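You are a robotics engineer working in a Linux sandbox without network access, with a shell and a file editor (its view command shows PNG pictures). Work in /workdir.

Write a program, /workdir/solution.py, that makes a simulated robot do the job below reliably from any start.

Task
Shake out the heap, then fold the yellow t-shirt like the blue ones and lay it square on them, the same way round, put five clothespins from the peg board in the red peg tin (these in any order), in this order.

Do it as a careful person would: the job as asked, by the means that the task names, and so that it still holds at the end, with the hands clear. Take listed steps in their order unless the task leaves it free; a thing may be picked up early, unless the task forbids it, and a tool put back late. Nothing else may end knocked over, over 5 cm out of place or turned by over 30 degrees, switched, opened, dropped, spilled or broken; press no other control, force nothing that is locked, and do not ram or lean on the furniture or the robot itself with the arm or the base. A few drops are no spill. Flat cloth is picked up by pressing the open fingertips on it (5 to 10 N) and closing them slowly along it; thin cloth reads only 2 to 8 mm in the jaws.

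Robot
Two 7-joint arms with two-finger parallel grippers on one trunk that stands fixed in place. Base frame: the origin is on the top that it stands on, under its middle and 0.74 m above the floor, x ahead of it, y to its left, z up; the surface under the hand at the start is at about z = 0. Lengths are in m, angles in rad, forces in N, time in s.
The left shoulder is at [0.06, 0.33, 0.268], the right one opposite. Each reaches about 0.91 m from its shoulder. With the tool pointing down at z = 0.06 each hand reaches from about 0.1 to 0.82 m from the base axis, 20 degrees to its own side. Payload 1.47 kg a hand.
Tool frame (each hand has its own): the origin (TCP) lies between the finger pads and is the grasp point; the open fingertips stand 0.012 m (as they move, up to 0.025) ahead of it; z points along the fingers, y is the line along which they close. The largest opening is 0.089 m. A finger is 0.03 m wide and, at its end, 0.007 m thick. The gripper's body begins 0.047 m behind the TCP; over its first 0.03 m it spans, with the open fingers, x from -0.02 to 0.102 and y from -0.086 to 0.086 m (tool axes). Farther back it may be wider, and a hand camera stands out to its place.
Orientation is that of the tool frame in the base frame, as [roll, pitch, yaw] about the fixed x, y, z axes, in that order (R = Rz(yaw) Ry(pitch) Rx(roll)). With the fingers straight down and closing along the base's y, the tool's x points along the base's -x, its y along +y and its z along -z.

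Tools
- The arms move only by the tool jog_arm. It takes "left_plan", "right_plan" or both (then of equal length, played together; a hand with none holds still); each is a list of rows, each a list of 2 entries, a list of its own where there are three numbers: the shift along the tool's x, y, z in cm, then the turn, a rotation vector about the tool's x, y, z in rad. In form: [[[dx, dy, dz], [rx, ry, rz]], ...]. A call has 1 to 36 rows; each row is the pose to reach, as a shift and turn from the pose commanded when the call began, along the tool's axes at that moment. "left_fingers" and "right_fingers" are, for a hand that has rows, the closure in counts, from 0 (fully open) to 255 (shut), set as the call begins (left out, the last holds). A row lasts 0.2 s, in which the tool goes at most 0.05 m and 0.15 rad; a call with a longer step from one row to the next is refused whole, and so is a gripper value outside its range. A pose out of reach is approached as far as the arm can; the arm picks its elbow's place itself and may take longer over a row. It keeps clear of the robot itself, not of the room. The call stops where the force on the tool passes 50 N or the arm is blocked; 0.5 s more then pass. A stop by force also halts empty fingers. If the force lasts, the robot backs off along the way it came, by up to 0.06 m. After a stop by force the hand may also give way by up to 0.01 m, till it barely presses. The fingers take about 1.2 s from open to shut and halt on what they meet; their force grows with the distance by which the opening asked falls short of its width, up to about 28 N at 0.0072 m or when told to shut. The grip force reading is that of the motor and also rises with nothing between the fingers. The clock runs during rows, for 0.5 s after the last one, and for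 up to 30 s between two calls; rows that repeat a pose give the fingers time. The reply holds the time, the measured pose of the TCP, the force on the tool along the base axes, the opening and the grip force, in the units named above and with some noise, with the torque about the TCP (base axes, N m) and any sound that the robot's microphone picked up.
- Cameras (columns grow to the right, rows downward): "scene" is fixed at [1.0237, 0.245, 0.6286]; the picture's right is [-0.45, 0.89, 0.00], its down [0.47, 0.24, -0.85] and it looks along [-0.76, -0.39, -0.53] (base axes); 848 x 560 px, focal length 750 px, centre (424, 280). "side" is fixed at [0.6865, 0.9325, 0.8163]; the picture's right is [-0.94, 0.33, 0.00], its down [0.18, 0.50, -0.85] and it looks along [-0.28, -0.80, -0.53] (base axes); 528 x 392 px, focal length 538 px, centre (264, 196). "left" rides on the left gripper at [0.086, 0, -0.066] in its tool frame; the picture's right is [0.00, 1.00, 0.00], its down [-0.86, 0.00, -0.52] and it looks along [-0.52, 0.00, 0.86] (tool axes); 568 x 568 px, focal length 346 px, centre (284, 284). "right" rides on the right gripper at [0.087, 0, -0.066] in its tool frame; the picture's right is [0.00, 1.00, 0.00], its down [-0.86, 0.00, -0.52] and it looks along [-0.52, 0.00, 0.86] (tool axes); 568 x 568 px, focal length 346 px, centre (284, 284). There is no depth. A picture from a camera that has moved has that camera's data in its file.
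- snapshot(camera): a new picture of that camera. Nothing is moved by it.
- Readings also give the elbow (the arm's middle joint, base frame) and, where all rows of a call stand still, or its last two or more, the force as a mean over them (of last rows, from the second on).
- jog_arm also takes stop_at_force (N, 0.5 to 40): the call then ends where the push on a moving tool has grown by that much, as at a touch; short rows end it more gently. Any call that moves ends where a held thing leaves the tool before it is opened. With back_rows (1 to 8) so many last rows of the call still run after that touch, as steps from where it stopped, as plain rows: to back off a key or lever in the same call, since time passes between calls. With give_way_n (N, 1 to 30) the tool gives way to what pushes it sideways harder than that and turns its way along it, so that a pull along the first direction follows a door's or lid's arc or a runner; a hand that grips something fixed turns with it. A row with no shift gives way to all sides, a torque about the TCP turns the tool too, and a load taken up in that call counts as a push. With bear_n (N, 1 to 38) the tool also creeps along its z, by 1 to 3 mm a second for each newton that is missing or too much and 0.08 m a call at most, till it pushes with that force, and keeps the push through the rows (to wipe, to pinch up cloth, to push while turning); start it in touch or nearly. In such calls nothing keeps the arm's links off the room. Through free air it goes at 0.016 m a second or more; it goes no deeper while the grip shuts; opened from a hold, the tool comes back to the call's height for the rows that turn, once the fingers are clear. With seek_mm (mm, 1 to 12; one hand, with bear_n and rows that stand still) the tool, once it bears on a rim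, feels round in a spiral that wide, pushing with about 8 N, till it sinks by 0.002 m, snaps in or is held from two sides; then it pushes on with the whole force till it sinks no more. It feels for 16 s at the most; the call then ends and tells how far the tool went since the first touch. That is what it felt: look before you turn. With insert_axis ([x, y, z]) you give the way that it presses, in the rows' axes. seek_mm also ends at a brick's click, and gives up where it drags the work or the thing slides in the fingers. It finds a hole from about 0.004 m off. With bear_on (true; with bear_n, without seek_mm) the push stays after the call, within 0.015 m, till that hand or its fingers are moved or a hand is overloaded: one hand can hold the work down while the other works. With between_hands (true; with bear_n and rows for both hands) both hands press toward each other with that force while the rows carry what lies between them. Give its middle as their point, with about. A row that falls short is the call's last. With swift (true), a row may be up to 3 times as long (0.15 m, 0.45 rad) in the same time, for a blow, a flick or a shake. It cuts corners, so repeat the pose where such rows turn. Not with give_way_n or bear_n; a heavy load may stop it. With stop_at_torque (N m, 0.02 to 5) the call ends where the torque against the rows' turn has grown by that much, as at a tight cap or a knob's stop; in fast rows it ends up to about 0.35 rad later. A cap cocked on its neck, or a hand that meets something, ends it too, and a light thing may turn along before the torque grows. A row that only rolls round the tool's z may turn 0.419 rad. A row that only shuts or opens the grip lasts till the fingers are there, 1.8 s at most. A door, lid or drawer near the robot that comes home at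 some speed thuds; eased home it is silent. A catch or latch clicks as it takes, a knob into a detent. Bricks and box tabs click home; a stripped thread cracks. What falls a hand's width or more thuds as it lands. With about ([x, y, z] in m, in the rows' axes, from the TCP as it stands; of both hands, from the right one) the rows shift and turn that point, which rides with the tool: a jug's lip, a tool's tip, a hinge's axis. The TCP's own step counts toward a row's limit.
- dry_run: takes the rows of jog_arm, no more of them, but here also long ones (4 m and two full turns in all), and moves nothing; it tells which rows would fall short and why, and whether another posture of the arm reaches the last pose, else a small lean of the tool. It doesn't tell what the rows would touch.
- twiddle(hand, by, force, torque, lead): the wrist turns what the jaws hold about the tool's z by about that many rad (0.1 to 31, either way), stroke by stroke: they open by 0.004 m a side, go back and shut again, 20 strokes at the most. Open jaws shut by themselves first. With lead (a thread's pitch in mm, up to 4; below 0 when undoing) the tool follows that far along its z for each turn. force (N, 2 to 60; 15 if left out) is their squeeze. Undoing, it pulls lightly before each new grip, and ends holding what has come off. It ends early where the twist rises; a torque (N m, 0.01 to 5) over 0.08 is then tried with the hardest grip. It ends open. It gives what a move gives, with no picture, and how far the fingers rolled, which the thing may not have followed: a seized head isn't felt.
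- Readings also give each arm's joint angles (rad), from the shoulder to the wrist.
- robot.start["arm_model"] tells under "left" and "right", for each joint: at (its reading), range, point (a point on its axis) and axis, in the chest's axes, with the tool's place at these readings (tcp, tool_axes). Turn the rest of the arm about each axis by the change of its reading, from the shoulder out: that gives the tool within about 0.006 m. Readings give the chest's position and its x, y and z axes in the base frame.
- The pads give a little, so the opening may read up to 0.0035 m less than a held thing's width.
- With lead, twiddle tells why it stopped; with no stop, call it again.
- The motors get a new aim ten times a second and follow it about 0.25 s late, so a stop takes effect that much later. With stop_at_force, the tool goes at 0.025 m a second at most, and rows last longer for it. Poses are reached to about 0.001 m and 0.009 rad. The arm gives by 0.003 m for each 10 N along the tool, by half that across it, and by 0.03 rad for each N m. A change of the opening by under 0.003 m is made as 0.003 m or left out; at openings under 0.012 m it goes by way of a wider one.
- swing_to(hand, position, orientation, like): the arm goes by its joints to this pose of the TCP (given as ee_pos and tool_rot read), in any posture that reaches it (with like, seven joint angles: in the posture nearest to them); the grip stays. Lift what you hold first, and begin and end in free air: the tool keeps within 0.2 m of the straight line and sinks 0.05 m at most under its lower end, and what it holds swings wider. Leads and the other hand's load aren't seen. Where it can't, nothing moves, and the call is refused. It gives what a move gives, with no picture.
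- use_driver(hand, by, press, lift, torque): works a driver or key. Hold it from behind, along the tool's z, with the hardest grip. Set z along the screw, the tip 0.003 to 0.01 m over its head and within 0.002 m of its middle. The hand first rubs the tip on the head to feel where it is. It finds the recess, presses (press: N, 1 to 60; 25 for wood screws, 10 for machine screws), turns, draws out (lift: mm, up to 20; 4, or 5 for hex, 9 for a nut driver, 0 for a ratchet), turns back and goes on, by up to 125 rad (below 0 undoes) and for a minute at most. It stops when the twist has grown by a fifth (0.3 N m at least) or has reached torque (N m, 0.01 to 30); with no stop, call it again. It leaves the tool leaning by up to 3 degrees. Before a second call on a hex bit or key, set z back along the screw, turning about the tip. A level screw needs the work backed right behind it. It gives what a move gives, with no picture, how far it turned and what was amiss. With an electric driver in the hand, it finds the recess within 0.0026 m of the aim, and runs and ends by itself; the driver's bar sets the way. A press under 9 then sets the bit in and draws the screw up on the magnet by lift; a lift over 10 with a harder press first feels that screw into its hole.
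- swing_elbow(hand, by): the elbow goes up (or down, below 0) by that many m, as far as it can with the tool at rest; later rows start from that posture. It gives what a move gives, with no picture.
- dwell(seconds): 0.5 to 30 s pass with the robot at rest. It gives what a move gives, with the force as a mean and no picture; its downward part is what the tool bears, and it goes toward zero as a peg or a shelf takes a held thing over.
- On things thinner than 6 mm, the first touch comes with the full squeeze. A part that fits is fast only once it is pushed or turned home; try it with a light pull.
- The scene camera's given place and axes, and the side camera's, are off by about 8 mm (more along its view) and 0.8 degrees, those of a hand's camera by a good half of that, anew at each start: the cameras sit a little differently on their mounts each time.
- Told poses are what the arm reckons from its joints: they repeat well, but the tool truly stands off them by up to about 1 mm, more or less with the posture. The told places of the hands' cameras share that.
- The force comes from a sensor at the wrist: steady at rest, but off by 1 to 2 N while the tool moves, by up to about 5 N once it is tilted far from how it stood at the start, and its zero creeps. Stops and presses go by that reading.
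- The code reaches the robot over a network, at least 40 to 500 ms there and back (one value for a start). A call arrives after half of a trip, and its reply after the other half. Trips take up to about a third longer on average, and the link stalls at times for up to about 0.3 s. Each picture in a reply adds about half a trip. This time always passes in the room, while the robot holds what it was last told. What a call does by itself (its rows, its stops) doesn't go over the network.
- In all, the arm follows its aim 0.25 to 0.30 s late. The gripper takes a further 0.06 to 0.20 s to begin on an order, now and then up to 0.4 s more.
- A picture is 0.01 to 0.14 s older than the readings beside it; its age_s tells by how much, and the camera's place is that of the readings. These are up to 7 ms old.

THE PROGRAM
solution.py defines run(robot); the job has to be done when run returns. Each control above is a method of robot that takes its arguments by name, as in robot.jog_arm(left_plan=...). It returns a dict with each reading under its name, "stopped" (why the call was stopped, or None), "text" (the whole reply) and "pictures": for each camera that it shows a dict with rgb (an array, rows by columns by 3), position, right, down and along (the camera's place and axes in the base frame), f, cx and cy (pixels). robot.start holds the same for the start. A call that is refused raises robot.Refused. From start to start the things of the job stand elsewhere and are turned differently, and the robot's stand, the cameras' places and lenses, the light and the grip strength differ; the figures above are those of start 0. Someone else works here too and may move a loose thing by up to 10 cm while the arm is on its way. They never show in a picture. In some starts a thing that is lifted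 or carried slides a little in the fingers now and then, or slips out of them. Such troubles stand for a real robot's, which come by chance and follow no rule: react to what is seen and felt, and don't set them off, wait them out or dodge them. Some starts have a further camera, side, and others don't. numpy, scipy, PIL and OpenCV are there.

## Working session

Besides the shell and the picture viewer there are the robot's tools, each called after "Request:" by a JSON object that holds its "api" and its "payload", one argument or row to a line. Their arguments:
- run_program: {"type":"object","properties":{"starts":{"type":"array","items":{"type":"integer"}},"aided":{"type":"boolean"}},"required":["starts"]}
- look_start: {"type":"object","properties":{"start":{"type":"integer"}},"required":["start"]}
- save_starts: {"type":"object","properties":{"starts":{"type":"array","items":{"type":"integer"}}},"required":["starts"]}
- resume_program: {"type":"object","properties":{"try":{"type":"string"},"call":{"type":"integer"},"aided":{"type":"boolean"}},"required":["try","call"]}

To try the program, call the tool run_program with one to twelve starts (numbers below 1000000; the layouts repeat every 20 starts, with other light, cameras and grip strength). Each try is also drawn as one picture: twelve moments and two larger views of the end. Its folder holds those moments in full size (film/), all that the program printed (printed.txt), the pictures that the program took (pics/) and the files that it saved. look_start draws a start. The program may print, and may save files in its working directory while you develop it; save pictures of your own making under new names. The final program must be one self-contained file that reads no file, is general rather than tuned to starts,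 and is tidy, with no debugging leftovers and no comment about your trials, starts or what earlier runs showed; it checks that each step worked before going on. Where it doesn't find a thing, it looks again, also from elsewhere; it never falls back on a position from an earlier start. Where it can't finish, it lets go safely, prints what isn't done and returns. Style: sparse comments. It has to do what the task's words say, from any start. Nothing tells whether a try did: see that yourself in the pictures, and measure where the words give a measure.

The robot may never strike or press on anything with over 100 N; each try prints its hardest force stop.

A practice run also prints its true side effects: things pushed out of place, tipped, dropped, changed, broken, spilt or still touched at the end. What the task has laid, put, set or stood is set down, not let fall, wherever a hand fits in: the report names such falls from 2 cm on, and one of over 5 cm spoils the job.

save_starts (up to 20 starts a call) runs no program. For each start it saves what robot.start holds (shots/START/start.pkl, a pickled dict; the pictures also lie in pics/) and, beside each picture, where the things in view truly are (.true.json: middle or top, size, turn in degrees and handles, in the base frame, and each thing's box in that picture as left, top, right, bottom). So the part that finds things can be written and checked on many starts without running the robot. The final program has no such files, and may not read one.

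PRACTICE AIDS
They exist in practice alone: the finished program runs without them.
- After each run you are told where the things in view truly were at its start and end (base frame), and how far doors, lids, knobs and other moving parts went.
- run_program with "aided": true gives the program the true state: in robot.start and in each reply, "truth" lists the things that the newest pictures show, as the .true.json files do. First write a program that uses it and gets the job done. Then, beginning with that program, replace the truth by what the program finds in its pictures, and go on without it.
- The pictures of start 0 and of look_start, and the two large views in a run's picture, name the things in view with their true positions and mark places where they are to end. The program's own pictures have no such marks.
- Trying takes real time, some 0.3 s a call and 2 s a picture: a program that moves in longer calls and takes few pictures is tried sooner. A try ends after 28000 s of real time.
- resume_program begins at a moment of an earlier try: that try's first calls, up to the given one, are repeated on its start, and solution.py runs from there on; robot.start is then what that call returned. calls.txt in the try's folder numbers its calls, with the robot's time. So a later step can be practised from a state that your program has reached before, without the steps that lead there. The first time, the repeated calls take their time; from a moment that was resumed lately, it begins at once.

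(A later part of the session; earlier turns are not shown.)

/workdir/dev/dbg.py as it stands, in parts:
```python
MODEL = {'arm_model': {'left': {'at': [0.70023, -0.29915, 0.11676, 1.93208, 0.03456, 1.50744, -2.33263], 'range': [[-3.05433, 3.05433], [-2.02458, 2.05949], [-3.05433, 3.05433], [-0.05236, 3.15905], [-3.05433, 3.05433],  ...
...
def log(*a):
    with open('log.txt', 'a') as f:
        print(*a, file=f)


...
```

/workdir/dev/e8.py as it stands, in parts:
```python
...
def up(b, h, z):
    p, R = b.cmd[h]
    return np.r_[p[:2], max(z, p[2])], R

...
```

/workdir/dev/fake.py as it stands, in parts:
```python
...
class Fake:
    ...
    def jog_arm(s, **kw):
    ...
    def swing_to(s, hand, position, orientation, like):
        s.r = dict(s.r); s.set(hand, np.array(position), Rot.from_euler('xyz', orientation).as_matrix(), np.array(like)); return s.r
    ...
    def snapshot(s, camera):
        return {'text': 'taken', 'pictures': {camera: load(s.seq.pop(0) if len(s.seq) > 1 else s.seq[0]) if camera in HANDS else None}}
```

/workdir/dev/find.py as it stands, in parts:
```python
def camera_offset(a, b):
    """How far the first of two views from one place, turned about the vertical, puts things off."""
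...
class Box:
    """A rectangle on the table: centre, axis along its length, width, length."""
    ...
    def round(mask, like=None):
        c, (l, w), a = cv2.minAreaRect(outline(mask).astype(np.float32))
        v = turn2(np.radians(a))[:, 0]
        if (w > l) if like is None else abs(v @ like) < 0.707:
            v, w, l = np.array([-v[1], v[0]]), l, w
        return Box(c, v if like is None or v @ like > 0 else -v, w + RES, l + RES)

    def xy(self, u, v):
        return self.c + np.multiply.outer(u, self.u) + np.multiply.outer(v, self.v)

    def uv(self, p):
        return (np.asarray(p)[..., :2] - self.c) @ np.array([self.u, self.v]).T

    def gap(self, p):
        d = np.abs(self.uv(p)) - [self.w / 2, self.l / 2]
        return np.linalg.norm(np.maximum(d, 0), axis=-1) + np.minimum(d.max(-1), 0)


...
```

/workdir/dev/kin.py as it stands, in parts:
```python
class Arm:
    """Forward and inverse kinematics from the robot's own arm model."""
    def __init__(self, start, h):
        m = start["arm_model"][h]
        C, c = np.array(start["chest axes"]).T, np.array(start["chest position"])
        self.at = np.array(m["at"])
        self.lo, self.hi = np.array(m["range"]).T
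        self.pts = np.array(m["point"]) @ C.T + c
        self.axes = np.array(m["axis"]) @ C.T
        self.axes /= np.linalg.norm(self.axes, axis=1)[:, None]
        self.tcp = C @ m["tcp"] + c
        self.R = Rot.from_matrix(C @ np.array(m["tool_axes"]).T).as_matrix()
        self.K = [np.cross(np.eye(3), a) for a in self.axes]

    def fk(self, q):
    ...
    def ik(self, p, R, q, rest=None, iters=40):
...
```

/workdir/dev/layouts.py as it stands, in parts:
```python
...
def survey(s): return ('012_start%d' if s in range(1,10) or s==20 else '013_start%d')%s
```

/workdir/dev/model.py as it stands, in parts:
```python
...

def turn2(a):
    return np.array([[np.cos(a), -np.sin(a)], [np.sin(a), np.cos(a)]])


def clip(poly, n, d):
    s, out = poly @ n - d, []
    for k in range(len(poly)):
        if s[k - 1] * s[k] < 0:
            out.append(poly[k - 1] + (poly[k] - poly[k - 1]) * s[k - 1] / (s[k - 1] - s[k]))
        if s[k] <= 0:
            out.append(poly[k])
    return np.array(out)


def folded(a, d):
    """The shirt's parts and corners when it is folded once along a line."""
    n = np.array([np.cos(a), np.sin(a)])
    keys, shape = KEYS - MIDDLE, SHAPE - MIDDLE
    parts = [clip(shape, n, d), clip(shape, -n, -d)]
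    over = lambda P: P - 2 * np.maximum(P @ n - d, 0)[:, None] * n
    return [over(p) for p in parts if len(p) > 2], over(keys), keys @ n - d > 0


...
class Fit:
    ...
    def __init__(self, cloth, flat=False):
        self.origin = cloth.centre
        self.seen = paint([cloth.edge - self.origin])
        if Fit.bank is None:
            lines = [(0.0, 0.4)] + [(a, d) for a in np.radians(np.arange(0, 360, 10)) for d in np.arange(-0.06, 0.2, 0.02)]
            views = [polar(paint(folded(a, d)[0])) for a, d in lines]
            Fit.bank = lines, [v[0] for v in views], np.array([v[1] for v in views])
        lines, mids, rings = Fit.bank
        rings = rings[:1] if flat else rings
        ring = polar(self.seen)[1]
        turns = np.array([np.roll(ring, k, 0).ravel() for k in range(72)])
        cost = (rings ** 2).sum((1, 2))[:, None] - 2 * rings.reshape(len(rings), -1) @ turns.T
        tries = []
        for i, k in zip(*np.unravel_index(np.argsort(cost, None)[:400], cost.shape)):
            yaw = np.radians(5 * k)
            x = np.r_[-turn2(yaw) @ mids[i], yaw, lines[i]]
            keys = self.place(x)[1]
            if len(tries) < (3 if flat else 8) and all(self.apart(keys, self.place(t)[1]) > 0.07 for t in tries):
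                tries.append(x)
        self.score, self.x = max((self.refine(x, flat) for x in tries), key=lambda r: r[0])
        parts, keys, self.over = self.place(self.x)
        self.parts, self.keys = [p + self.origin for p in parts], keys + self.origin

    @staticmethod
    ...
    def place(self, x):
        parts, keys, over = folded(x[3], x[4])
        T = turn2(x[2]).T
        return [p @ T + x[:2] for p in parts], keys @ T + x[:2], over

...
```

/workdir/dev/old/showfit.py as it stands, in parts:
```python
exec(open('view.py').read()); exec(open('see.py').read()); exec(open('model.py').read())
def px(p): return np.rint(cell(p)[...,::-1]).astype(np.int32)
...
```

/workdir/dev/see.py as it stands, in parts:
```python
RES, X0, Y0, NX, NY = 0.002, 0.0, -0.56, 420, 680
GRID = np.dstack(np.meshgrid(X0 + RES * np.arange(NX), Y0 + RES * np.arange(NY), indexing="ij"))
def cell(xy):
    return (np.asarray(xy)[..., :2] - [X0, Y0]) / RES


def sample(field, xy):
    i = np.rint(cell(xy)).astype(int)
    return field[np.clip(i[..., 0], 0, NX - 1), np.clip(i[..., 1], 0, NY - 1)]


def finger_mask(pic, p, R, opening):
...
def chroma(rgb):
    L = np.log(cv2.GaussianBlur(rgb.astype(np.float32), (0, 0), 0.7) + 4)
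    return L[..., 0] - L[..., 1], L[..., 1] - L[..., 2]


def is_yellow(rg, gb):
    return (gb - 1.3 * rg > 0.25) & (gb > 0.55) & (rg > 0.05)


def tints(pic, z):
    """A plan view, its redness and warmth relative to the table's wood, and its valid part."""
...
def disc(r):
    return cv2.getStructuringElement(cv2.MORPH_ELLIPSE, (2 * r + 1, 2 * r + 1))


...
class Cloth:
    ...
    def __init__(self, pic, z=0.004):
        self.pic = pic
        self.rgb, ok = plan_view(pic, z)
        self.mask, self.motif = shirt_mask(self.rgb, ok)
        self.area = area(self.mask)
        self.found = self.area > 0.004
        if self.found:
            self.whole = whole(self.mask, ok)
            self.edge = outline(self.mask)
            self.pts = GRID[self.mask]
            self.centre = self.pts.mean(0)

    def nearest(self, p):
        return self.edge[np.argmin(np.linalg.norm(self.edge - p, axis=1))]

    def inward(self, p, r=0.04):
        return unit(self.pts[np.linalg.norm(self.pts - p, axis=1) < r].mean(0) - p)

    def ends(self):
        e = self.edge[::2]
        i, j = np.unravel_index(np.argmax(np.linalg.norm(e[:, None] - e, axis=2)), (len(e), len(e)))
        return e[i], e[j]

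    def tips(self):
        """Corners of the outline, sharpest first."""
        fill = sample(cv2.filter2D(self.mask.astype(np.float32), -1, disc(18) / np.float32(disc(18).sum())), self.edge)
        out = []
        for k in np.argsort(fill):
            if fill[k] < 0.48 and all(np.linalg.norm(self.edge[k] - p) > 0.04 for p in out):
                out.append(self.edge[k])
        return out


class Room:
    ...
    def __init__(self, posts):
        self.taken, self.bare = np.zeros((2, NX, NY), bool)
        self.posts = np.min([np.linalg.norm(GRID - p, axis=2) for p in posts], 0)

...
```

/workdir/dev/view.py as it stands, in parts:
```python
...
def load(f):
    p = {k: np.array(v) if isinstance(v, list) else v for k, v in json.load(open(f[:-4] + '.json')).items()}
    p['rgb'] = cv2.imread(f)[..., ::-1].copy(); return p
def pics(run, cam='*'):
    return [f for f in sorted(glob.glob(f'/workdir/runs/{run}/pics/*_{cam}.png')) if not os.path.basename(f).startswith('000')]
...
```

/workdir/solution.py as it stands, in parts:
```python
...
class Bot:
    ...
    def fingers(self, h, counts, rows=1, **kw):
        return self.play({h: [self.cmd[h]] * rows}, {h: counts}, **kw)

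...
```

View /workdir/tmp/a.png

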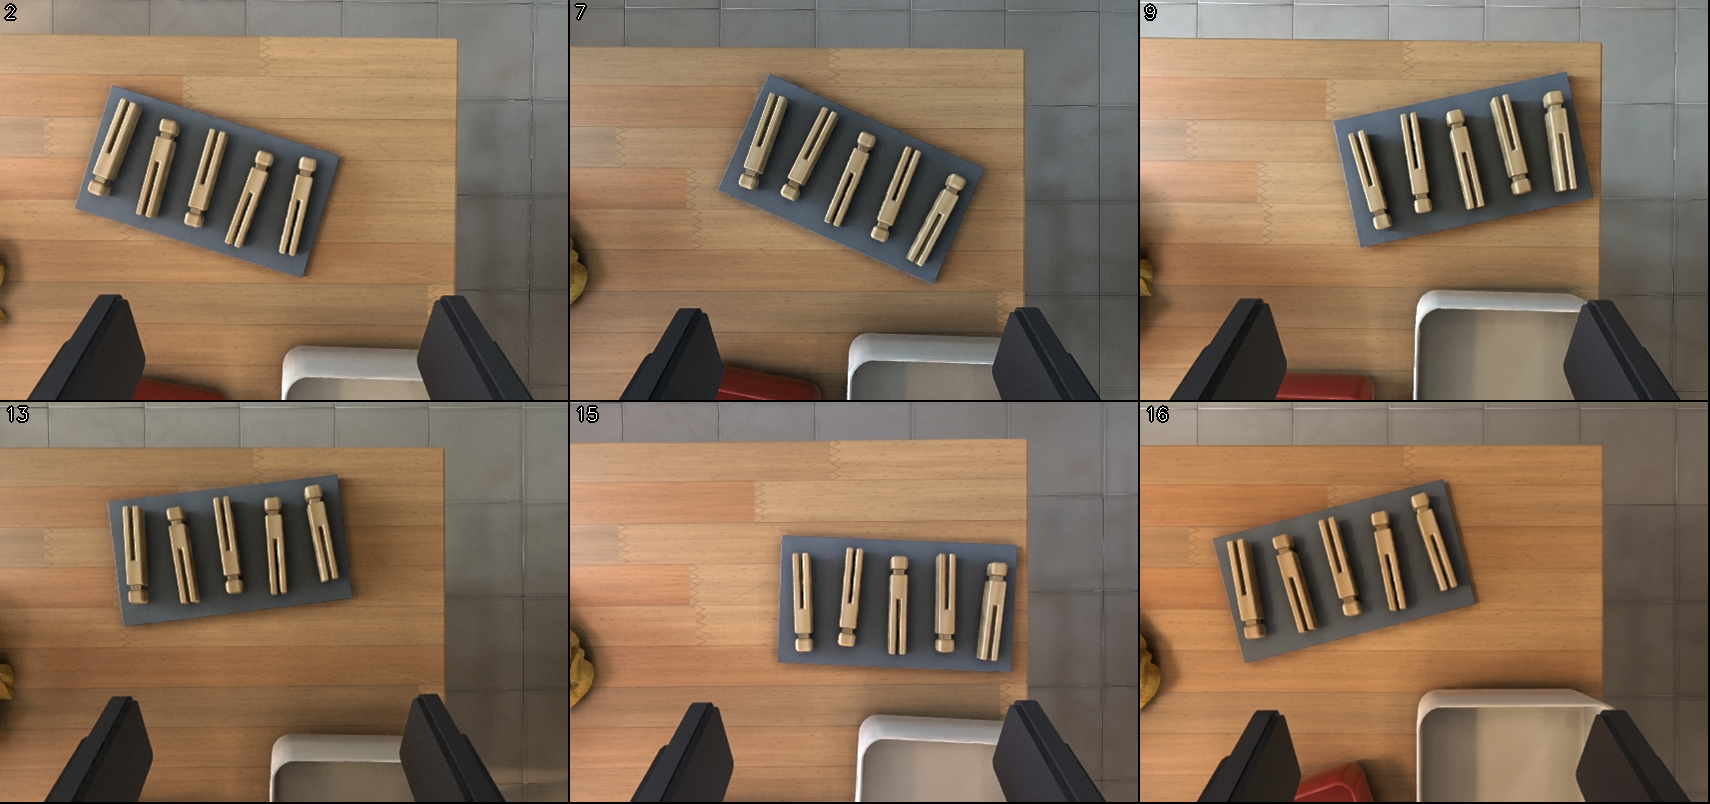

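```bash
cd /workdir/dev; cat > base.py <<'E'
"""Shake out and fold the yellow t-shirt, lay it on the blue pile, then put the clothespins in the tin."""
import time  # DBG
from types import SimpleNamespace

import cv2
import numpy as np
from scipy import ndimage as ndi
from scipy.spatial.transform import Rotation as Rot

HANDS = ("left", "right")
DOWN = np.diag([1.0, -1.0, -1.0])
WIDE, WRIST = 0.0888, 0.247
PILE_TOP, TIN_TOP, TIN_FLOOR, BOARD_TOP, PEG = 0.042, 0.05, 0.004, 0.008, 0.016


class Mishap(Exception):
    """A step did not go as planned."""


def rot(v):
    return Rot.from_rotvec(v).as_matrix()


def rz(a):
    return rot([0, 0, a])


def turn2(a):
    return np.array([[np.cos(a), -np.sin(a)], [np.sin(a), np.cos(a)]])


def wrap(a):
    return (a + np.pi) % (2 * np.pi) - np.pi


def norm(v):
    return np.linalg.norm(v, axis=-1)


def unit(v):
    return np.asarray(v, float) / max(norm(v), 1e-9)


def heading(v):
    return np.arctan2(v[1], v[0])


def tilt(angle, toward):
    return rot([angle * np.sin(toward), -angle * np.cos(toward), 0])


def down(yaw=0.0, pitch=0.0):
    """Fingers down with the camera on the side given by yaw, then swung by pitch toward that side."""
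    return tilt(pitch, yaw) @ rz(yaw) @ DOWN


def split(R):
    """A tool rotation as its yaw and the rotation vector of its lean."""
    axis = np.cross([0, 0, -1.0], R[:, 2])
    lean = unit(axis) * np.arctan2(norm(axis), -R[2, 2])
    return heading(rot(-lean) @ R[:, 0]), lean


def tip(opening):
    """How far the fingertips stand ahead of the TCP."""
    return 0.025 - 0.013 * (opening / WIDE) ** 2


def over(xy, z, yaw=0.0):
    """The tool pose at which the hand camera looks straight down from this place."""
    R = down(yaw, 0.546)
    return np.r_[xy, z] - R @ [0.086, 0, -0.066], R


def project(pic, P):
    d = np.asarray(P, float) - pic["position"]
    z = d @ pic["along"]
    return np.stack([pic["cx"] + pic["f"] * (d @ pic["right"]) / z, pic["cy"] + pic["f"] * (d @ pic["down"]) / z], -1)


class Bot:
    """The two arms, moved by absolute poses."""

    def __init__(self, robot):
        self.robot, self.last = robot, robot.start
        self.cmd = {h: self.pose(h) for h in HANDS}
        self.arm = {h: Arm(robot.start, h) for h in HANDS}
        self.base = {h: self.arm[h].pts[0] for h in HANDS}
        self.asked = {h: self.opening(h) for h in HANDS}
        self.offset = {}

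    def pose(self, h):
        return np.array(self.last[h + "_ee_pos"], float), Rot.from_euler("xyz", self.last[h + "_tool_rot"]).as_matrix()

    def opening(self, h):
        return self.last[h + "_opening"]

    def holds(self, h):
        return self.asked[h] == 0 and self.opening(h) > 0.001

    def force(self, h):
        return np.array(self.last[h + "_wrist_force"], float)

    def push(self, h):
        return -self.force(h) @ self.cmd[h][1][:, 2]

    def azimuth(self, h, p, R=DOWN):
        return heading(np.asarray(p)[:2] - WRIST * R[:2, 2] - self.base[h][:2])

    def above(self, h, z):
        p, R = self.cmd[h]
        return np.r_[p[:2], max(z, p[2])], R

    def tips_at(self, h, xy, z, yaw, opening=0.0, level=False, pitch=0.0):
        """The pose with the fingertips at xy, z that leans no more than reach demands; level keeps both tips at one height."""
        toward, R0 = yaw if level else self.azimuth(h, xy), down(yaw, pitch)
        for angle in [0] + [0.05 * k * s for k in range(1, 25) for s in (1, -1)] + [0]:
            R = tilt(angle, toward) @ R0
            p = np.r_[xy, z + 0.015 * abs(R[2, 0])] - tip(opening) * R[:, 2]
            if self.reaches(h, p, R):
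                break
        return p, R

    def reaches(self, h, p, R):
        w = p - WRIST * R[:, 2] - self.base[h]
        return 0.185 < norm(w - 0.076 * unit(w - (w @ R[:, 2]) * R[:, 2])) < 0.625 and norm(w[:2]) > 0.16

    def play(self, paths, fingers=None, **kw):
        """paths: for each hand a list of (position, rotation), one a row. fingers: the opening for each hand."""
        n = max(len(p) for p in paths.values())
        for s in range(0, n, 36):
            args, goal = dict(kw), {}
            for h, path in paths.items():
                path = (list(path) + [path[-1]] * (n - len(path)))[s:s + 36]
                p0, R0 = self.cmd[h]
                args[h + "_plan"] = [[(R0.T @ (p - p0) * 100).tolist(), Rot.from_matrix(R0.T @ R).as_rotvec().tolist()] for p, R in path]
                goal[h] = path[-1]
                if fingers and h in fingers and s == 0:
                    args[h + "_fingers"] = max(0, int(255 * (1 - fingers[h] / WIDE)))
                    self.asked[h] = fingers[h]
            try:
                self.last = self.robot.jog_arm(**args)
            except self.robot.Refused as refusal:
                raise Mishap(f"a move was refused: {refusal}")
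            stopped, short = self.last["stopped"], False
            for h, (q, Q) in goal.items():
                p, R = self.pose(h)
                exact = not stopped and "bear_n" not in kw and norm(p - q) < 0.003 and Rot.from_matrix(R.T @ Q).magnitude() < 0.03
                self.cmd[h] = (q, Q) if exact else (p, R)
                short |= norm(p - q) > 0.05
            if stopped and "stop_at_force" in kw:
                break
            if stopped or short:
                raise Mishap(stopped or "a move fell short")

    def rows(self, h, start, goal, n):
        """n poses from start to goal, turning the way that the wrist allows."""
        (p0, R0), (p1, R1) = start, goal
        (y0, l0), (y1, l1) = split(R0), split(R1)
        a0, a1 = self.azimuth(h, p0, R0), self.azimuth(h, p1, R1)
        if start is self.cmd[h]:
            a0 += self.last[h + "_joint angles"][6] * (0.5 if h == "left" else -0.5)
        y0, y1 = a0 + wrap(y0 - a0), a1 + wrap(y1 - a1)
        return [(p0 + (p1 - p0) * t, rot(l0 + (l1 - l0) * t) @ rz(y0 + (y1 - y0) * t) @ DOWN) for t in np.arange(1, n + 1) / n]

    def go(self, ways, step=0.048, fingers=None, hold=0, **kw):
        """Straight through waypoints, as many for each hand; step is the length of a row."""
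        turn = 0.14
        if step > 0.05:
            kw["swift"], turn = True, 0.36
        paths, at = {h: [] for h in ways}, dict(self.cmd)
        for goals in zip(*ways.values()):
            n = 1
            for h, goal in zip(ways, goals):
                Rs = [at[h][1]] + [R for _, R in self.rows(h, at[h], goal, 8)]
                angle = 8 * max(Rot.from_matrix(A.T @ B).magnitude() for A, B in zip(Rs, Rs[1:]))
                n = max(n, int(np.ceil(max(norm(goal[0] - at[h][0]) / step, angle / turn))))
            for h, goal in zip(ways, goals):
                paths[h] += self.rows(h, at[h], goal, n)
                at[h] = goal
        self.play({h: p + p[-1:] * hold for h, p in paths.items()}, fingers, **kw)

    def set_fingers(self, hands, opening):
        self.play({h: [self.cmd[h]] for h in hands}, {h: opening for h in hands})

    def bear(self, hands, force):
        """Press on what lies just below; gives the reading at which that force stands."""
        level = float(np.clip(force + np.mean([self.zero[h] for h in hands]), 1, 20))
        for _ in range(5):
            self.play({h: [self.cmd[h]] * 3 for h in hands}, bear_n=level)
            if all(self.push(h) > level - 0.35 * force for h in hands):
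                break
        return level

    def tare(self):
        self.zero = {h: self.push(h) for h in HANDS}

    def swing(self, h, pose):
        """Go to a pose by the joints, into the posture with the elbow up."""
        p, R = pose
        az, sign = self.azimuth(h, p, R), -1 if h == "left" else 1
        q = self.arm[h].ik(p, R, [sign * az, 0, 0, 1.7, 0, 1.4, np.clip(sign * wrap(az - split(R)[0]), -2.9, 2.9)])
        try:
            self.last = self.robot.swing_to(hand=h, position=p.tolist(), orientation=Rot.from_matrix(R).as_euler("xyz").tolist(), like=q.tolist())
        except self.robot.Refused:
            return
        self.cmd[h] = self.pose(h)

    def snap(self, camera):
        pic = dict(self.robot.snapshot(camera=camera)["pictures"][camera])
        if camera in HANDS:
            pic["fingers"] = finger_mask(pic, *self.pose(camera), self.opening(camera))
        if camera in self.offset:
            pic["position"] = pic["position"] - np.r_[turn2(heading(pic["right"])) @ self.offset[camera], 0]
        return pic

    def view(self, h, xy, z, yaw=0.0):
        self.go({h: [self.above(h, 0.13), over(xy, z, yaw)]}, step=0.12, fingers={h: WIDE}, hold=1)
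        return self.snap(h)

    def calibrate(self, h, xy, z, turn):
        """Two views from one place, turned about the vertical, show how the camera is off."""
        turned, plain = self.view(h, xy, z, turn), self.view(h, xy, z)
        offset = camera_offset(plain, turned)
        self.offset[h] = self.offset.get(h, 0) + turn2(-heading(plain["right"])) @ offset
        log('offset', h, offset)  # DBG
        return turned
E
python3 - <<'E'
s=open('kin.py').read()
s=s[:s.index('    def ik(')]+'''    def ik(self, p, R, q):
        q = np.array(q, float)
        for _ in range(60):
            p0, R0, pts, axes = self.fk(q)
            e = np.r_[p - p0, 0.3 * Rot.from_matrix(R @ R0.T).as_rotvec()]
            J = np.vstack([np.cross(axes, p - pts).T, 0.3 * axes.T])
            Ji = J.T @ np.linalg.inv(J @ J.T + 1e-4 * np.eye(6))
            dq = Ji @ e - (np.eye(7) - Ji @ J) @ (q * [0, 0, 0.5, 0, 0.1, 0, 0])
            q = np.clip(q + dq / max(1, np.abs(dq).max() / 0.4), self.lo + 0.03, self.hi - 0.03)
            if np.abs(dq).max() < 2e-3:
                break
        return q
'''
s=s.replace('''        m = start["arm_model"][h]
''','''        start = start if 'arm_model' in start else MODEL  # DBG
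        m = start["arm_model"][h]
''')
open('kin.py','w').write(s)
s=open('model.py').read()
a=s.index('def turn2'); b=s.index('def clip')
s=s[:a]+s[b:]
s=s.replace("        self.parts, self.keys = [p + self.origin for p in parts], keys + self.origin\n","        self.parts = [p + self.origin for p in parts]  # DBG\n        self.keys, self.up = keys + self.origin, turn2(self.x[2])[:, 1]\n")
s=s.replace("parts, keys, self.over = self.place(self.x)","parts, keys = self.place(self.x)").replace(", over(keys), keys @ n - d > 0",", over(keys)").replace("parts, keys, over = folded","parts, keys = folded").replace("keys @ T + x[:2], over","keys @ T + x[:2]")
open('model.py','w').write(s)
s=open('see.py').read()
s=s.replace("""            self.centre = self.pts.mean(0)

    def nearest(self, p):
        return self.edge[np.argmin(np.linalg.norm(self.edge - p, axis=1))]
""","""            self.centre = self.pts.mean(0)
            self.fill = cv2.filter2D(self.mask.astype(np.float32), -1, disc(18) / np.float32(disc(18).sum()))

    def corner(self, guess, outward, r=0.04):
        near = self.edge[norm(self.edge - guess) < r]
        p = near[np.argmax(near @ outward)] if len(near) else None
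        return p if p is not None and sample(self.fill, p) < 0.42 else None

    def hem(self, a, b, r=0.04):
        \"\"\"The hem's corners, if they lie free near these two places.\"\"\"
        along = unit(a - b)
        out = np.array([along[1], -along[0]])
        out *= np.sign(out @ (a - self.centre))
        a, b = self.corner(a, out + along, r), self.corner(b, out - along, r)
        return (a, b) if a is not None and b is not None and 0.25 < norm(a - b) < 0.36 else None
""").replace("""        fill = sample(cv2.filter2D(self.mask.astype(np.float32), -1, disc(18) / np.float32(disc(18).sum())), self.edge)
        out = []
""","""        fill, out = sample(self.fill, self.edge), []
""")
import re
s=re.sub(r"np\.linalg\.norm\((self\.pts - p), axis=1\)",r"norm(\1)",s)
s=s.replace("np.linalg.norm(e[:, None] - e, axis=2)","norm(e[:, None] - e)").replace("np.linalg.norm(self.edge[k] - p)","norm(self.edge[k] - p)").replace("np.linalg.norm(GRID - p, axis=2)","norm(GRID - p)")
open('see.py','w').write(s)
E
cat >> find.py <<'E'


def find_pegs(pic, z=0.02):
    """Clothespins: light wooden bars with shadow on both sides."""
    rgb, red, warm, ok = tints(pic, z)
    light = cv2.morphologyEx(np.log(rgb[..., :2].astype(np.float32).sum(2) + 20), cv2.MORPH_CLOSE, disc(1))
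    wooden = (ok & (warm > -0.45) & (abs(red) < 0.3) & ~is_yellow(*chroma(rgb))).astype(np.float32)
    ticks = RES * np.arange(-28, 29)
    spots = np.dstack(np.meshgrid(ticks, ticks, indexing="ij"))
    best, angle = np.zeros((2, NX, NY), np.float32)

    def mean(field, box):
        kernel = np.clip(0.5 - box.gap(spots) / RES, 0, 1).astype(np.float32)
        return cv2.filter2D(field, -1, kernel / kernel.sum())

    for a in np.radians(np.arange(0, 180, 5)):
        bar = Box([0, 0], turn2(a)[:, 0], 0.011, 0.094)
        halves = [Box(bar.xy(0, v), bar.v, 0.011, 0.044) for v in (-0.024, 0.024)]
        steps = [core - mean(light, Box(half.xy(u, 0), bar.v, 0.004, 0.044)) for half in halves for core in [mean(light, half)] for u in (-0.0125, 0.0125)]
        score = np.minimum(np.mean(steps, 0), 2.5 * np.min(steps, 0)) * (mean(wooden, bar) > 0.7)
        angle[score > best] = a
        best = np.maximum(best, score)
    pegs = []
    while best.max() > 0.12 and len(pegs) < 8:
        at = np.unravel_index(np.argmax(best), best.shape)
        peg = Box(GRID[at], turn2(angle[at])[:, 0], PEG, 0.096)
        peg.c = GRID[(peg.gap(GRID) < 0) & (best > 0.9 * best[at])].mean(0)
        peg.score = best[at]  # DBG
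        best[Box(peg.c, peg.v, 0.03, 0.18).gap(GRID) < 0] = 0
        pegs.append(peg)
    return pegs
E
cat > lib.py <<'E'
exec(open('/workdir/dev/view.py').read())
for _f in ('kin','see','model','find','layouts'): exec(open(f'/workdir/dev/{_f}.py').read())
np.set_printoptions(precision=3, suppress=True, linewidth=200)
def loadp(f, pose=None):
    p = load(f)
    if pose is None:
        A = np.array([[0,1,0],[-0.855,0,-0.519],[-0.519,0,0.855]]); R = np.array([p['right'],p['down'],p['along']]).T @ A
        pose = p['position'] - R @ [0.086,0,-0.066], R
    p['fingers'] = finger_mask(p, *pose, 0.089); return p
def pv(im): return np.ascontiguousarray(im[::-1, ::-1])
def px(p): return np.rint(cell(p)[...,::-1]).astype(np.int32)
def drawbox(im,B,col=(255,0,255)): cv2.polylines(im,[px(B.xy(np.array([1,1,-1,-1])*B.w/2,np.array([1,-1,-1,1])*B.l/2))],True,col,1)
E
cat > t2.py <<'E'
exec(open('/workdir/dev/lib.py').read())
import pickle
for s in range(21):
    fs=pics(survey(s),'right'); T=[t for t in pickle.load(open(f'/workdir/runs/{survey(s)}/truth.pkl','rb')) if t['name']=='clothespin']
    p=loadp(fs[0]); e=camera_offset(p,loadp(fs[1])); p['position']=p['position']-np.r_[e,0]
    t=time.time(); P=find_pegs(p); t=time.time()-t; o=[]
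    for g in P:
        k=min(T,key=lambda t:norm(g.c-t['centre'][:2])); d=g.uv(k['centre'])*1000
        o.append(f"{g.score:.2f}({d[0]:.0f},{d[1]:.0f},{np.degrees(wrap(2*(g.yaw-np.radians(k['yaw'])))/2):.0f})")
    print(s,round(t,1),*o)
E
python3 t2.py
```

```text
0 3.2 0.97(2,1,-1) 0.89(1,-1,-0) 0.88(1,2,-1) 0.87(2,2,2) 0.83(1,2,0) 0.21(75,-5,89) 0.17(-31,-60,10) 0.17(72,10,87)
1 3.2 0.95(1,1,-2) 0.91(1,-1,-1) 0.90(2,1,1) 0.88(0,-1,-1) 0.88(1,-1,-2) 0.52(-121,-289,-24) 0.25(4,-198,-11) 0.15(62,-227,-39)
2 3.1 1.04(-2,0,-2) 1.01(-2,1,-0) 0.92(-2,1,1) 0.88(-2,3,-0) 0.62(-4,2,1) 0.28(-35,-271,6) 0.22(18,199,13)
3 3.3 1.17(-2,1,2) 1.16(1,3,-1) 1.08(-1,-0,0) 1.07(-2,3,-1) 0.57(-5,-5,-0) 0.52(-22,-261,-15) 0.26(163,53,-88) 0.22(26,-4,47)
4 3.3 0.93(-2,3,1) 0.92(-0,4,2) 0.89(-4,4,2) 0.85(-7,0,1) 0.78(-9,2,-1) 0.33(82,256,12) 0.26(-8,282,32) 0.18(119,-8,-84)
5 3.2 1.06(2,-2,1) 1.03(2,2,-0) 1.03(2,1,1) 0.96(3,3,0) 0.78(3,5,-2) 0.35(-74,-285,-22) 0.17(-35,235,-4) 0.15(-195,89,-37)
6 3.2 0.93(1,-2,1) 0.91(1,-2,1) 0.87(0,2,-3) 0.86(-1,1,-1) 0.83(3,-0,-3) 0.31(-14,259,-14) 0.21(-48,48,-16) 0.17(-131,-290,-23)
7 3.2 0.99(1,3,3) 0.99(1,2,2) 0.99(0,2,3) 0.98(0,1,2) 0.83(1,-0,-0) 0.16(93,-63,8) 0.15(75,21,23) 0.15(-43,-153,13)
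8 3.1 0.96(0,0,-1) 0.93(-0,1,0) 0.93(-2,-2,-1) 0.92(-2,-0,-0) 0.81(-0,-0,-3) 0.13(112,-62,-30) 0.12(76,-32,-85)
9 3.2 1.12(0,1,0) 1.06(0,0,1) 0.99(-0,1,0) 0.97(-0,-1,1) 0.94(1,1,-2) 0.30(-23,226,-12) 0.25(-125,-284,-37) 0.23(93,-100,-37)
10 3.1 1.09(-2,-1,-0) 1.05(2,-1,-0) 1.05(-1,-3,-1) 1.04(3,-3,-1) 0.76(5,-3,2) 0.30(94,195,30) 0.19(-40,118,50) 0.17(-73,-5,-71)
11 3.1 0.98(-1,1,-2) 0.95(-1,1,-3) 0.89(-1,2,-2) 0.83(-1,1,2) 0.75(-2,8,0) 0.37(-69,254,-7) 0.15(157,-36,-82)
12 3.1 0.99(-1,3,3) 0.92(-1,3,1) 0.92(-1,0,-1) 0.88(-1,1,-2) 0.81(-1,-0,-1) 0.17(47,151,18) 0.16(55,152,-84) 0.15(74,28,-82)
13 3.0 1.06(1,2,-1) 1.06(0,2,1) 1.02(-0,4,2) 1.01(-2,1,1) 0.75(-3,3,2) 0.28(7,271,-4) 0.18(241,208,79) 0.15(82,-17,86)
14 3.0 1.04(-3,-1,2) 1.03(-4,0,-0) 1.02(-2,-2,-2) 1.01(-2,1,2) 0.81(-1,-1,-2) 0.39(2,119,40) 0.31(113,9,-78) 0.25(-60,-182,12)
15 3.0 0.99(0,-2,1) 0.96(0,1,2) 0.92(1,2,1) 0.91(-2,-1,2) 0.84(-0,3,-1) 0.28(-28,26,7) 0.23(61,208,7) 0.19(51,-63,-23)
16 2.8 0.98(0,-0,1) 0.96(1,-1,-2) 0.90(2,1,-1) 0.84(2,-2,-2) 0.76(3,0,-1) 0.31(142,51,83) 0.31(-28,234,-12)
17 2.8 0.88(0,0,-2) 0.87(0,-0,-1) 0.87(-0,-0,-1) 0.87(0,-1,-2) 0.83(0,-1,1) 0.32(-42,-30,19) 0.28(-122,-316,-4) 0.23(27,245,14)
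18 2.8 1.06(-1,0,1) 1.05(-2,1,1) 1.03(-2,0,2) 0.98(-3,2,-1) 0.82(-0,-1,2) 0.26(122,-61,-68) 0.25(12,-178,6) 0.21(48,-67,-21)
19 3.0 0.89(-3,-1,-1) 0.87(-2,-1,-1) 0.87(-2,-2,-0) 0.86(-1,-3,0) 0.81(-2,-1,-3) 0.17(-91,0,84) 0.16(88,-210,-38) 0.15(-20,67,-36)
20 2.9 1.00(0,-1,-1) 0.95(-3,-1,-0) 0.89(-4,-0,-1) 0.86(-6,-4,0) 0.85(2,-0,2) 0.24(64,-128,-18) 0.24(70,-22,-85) 0.19(73,-20,-90)
```

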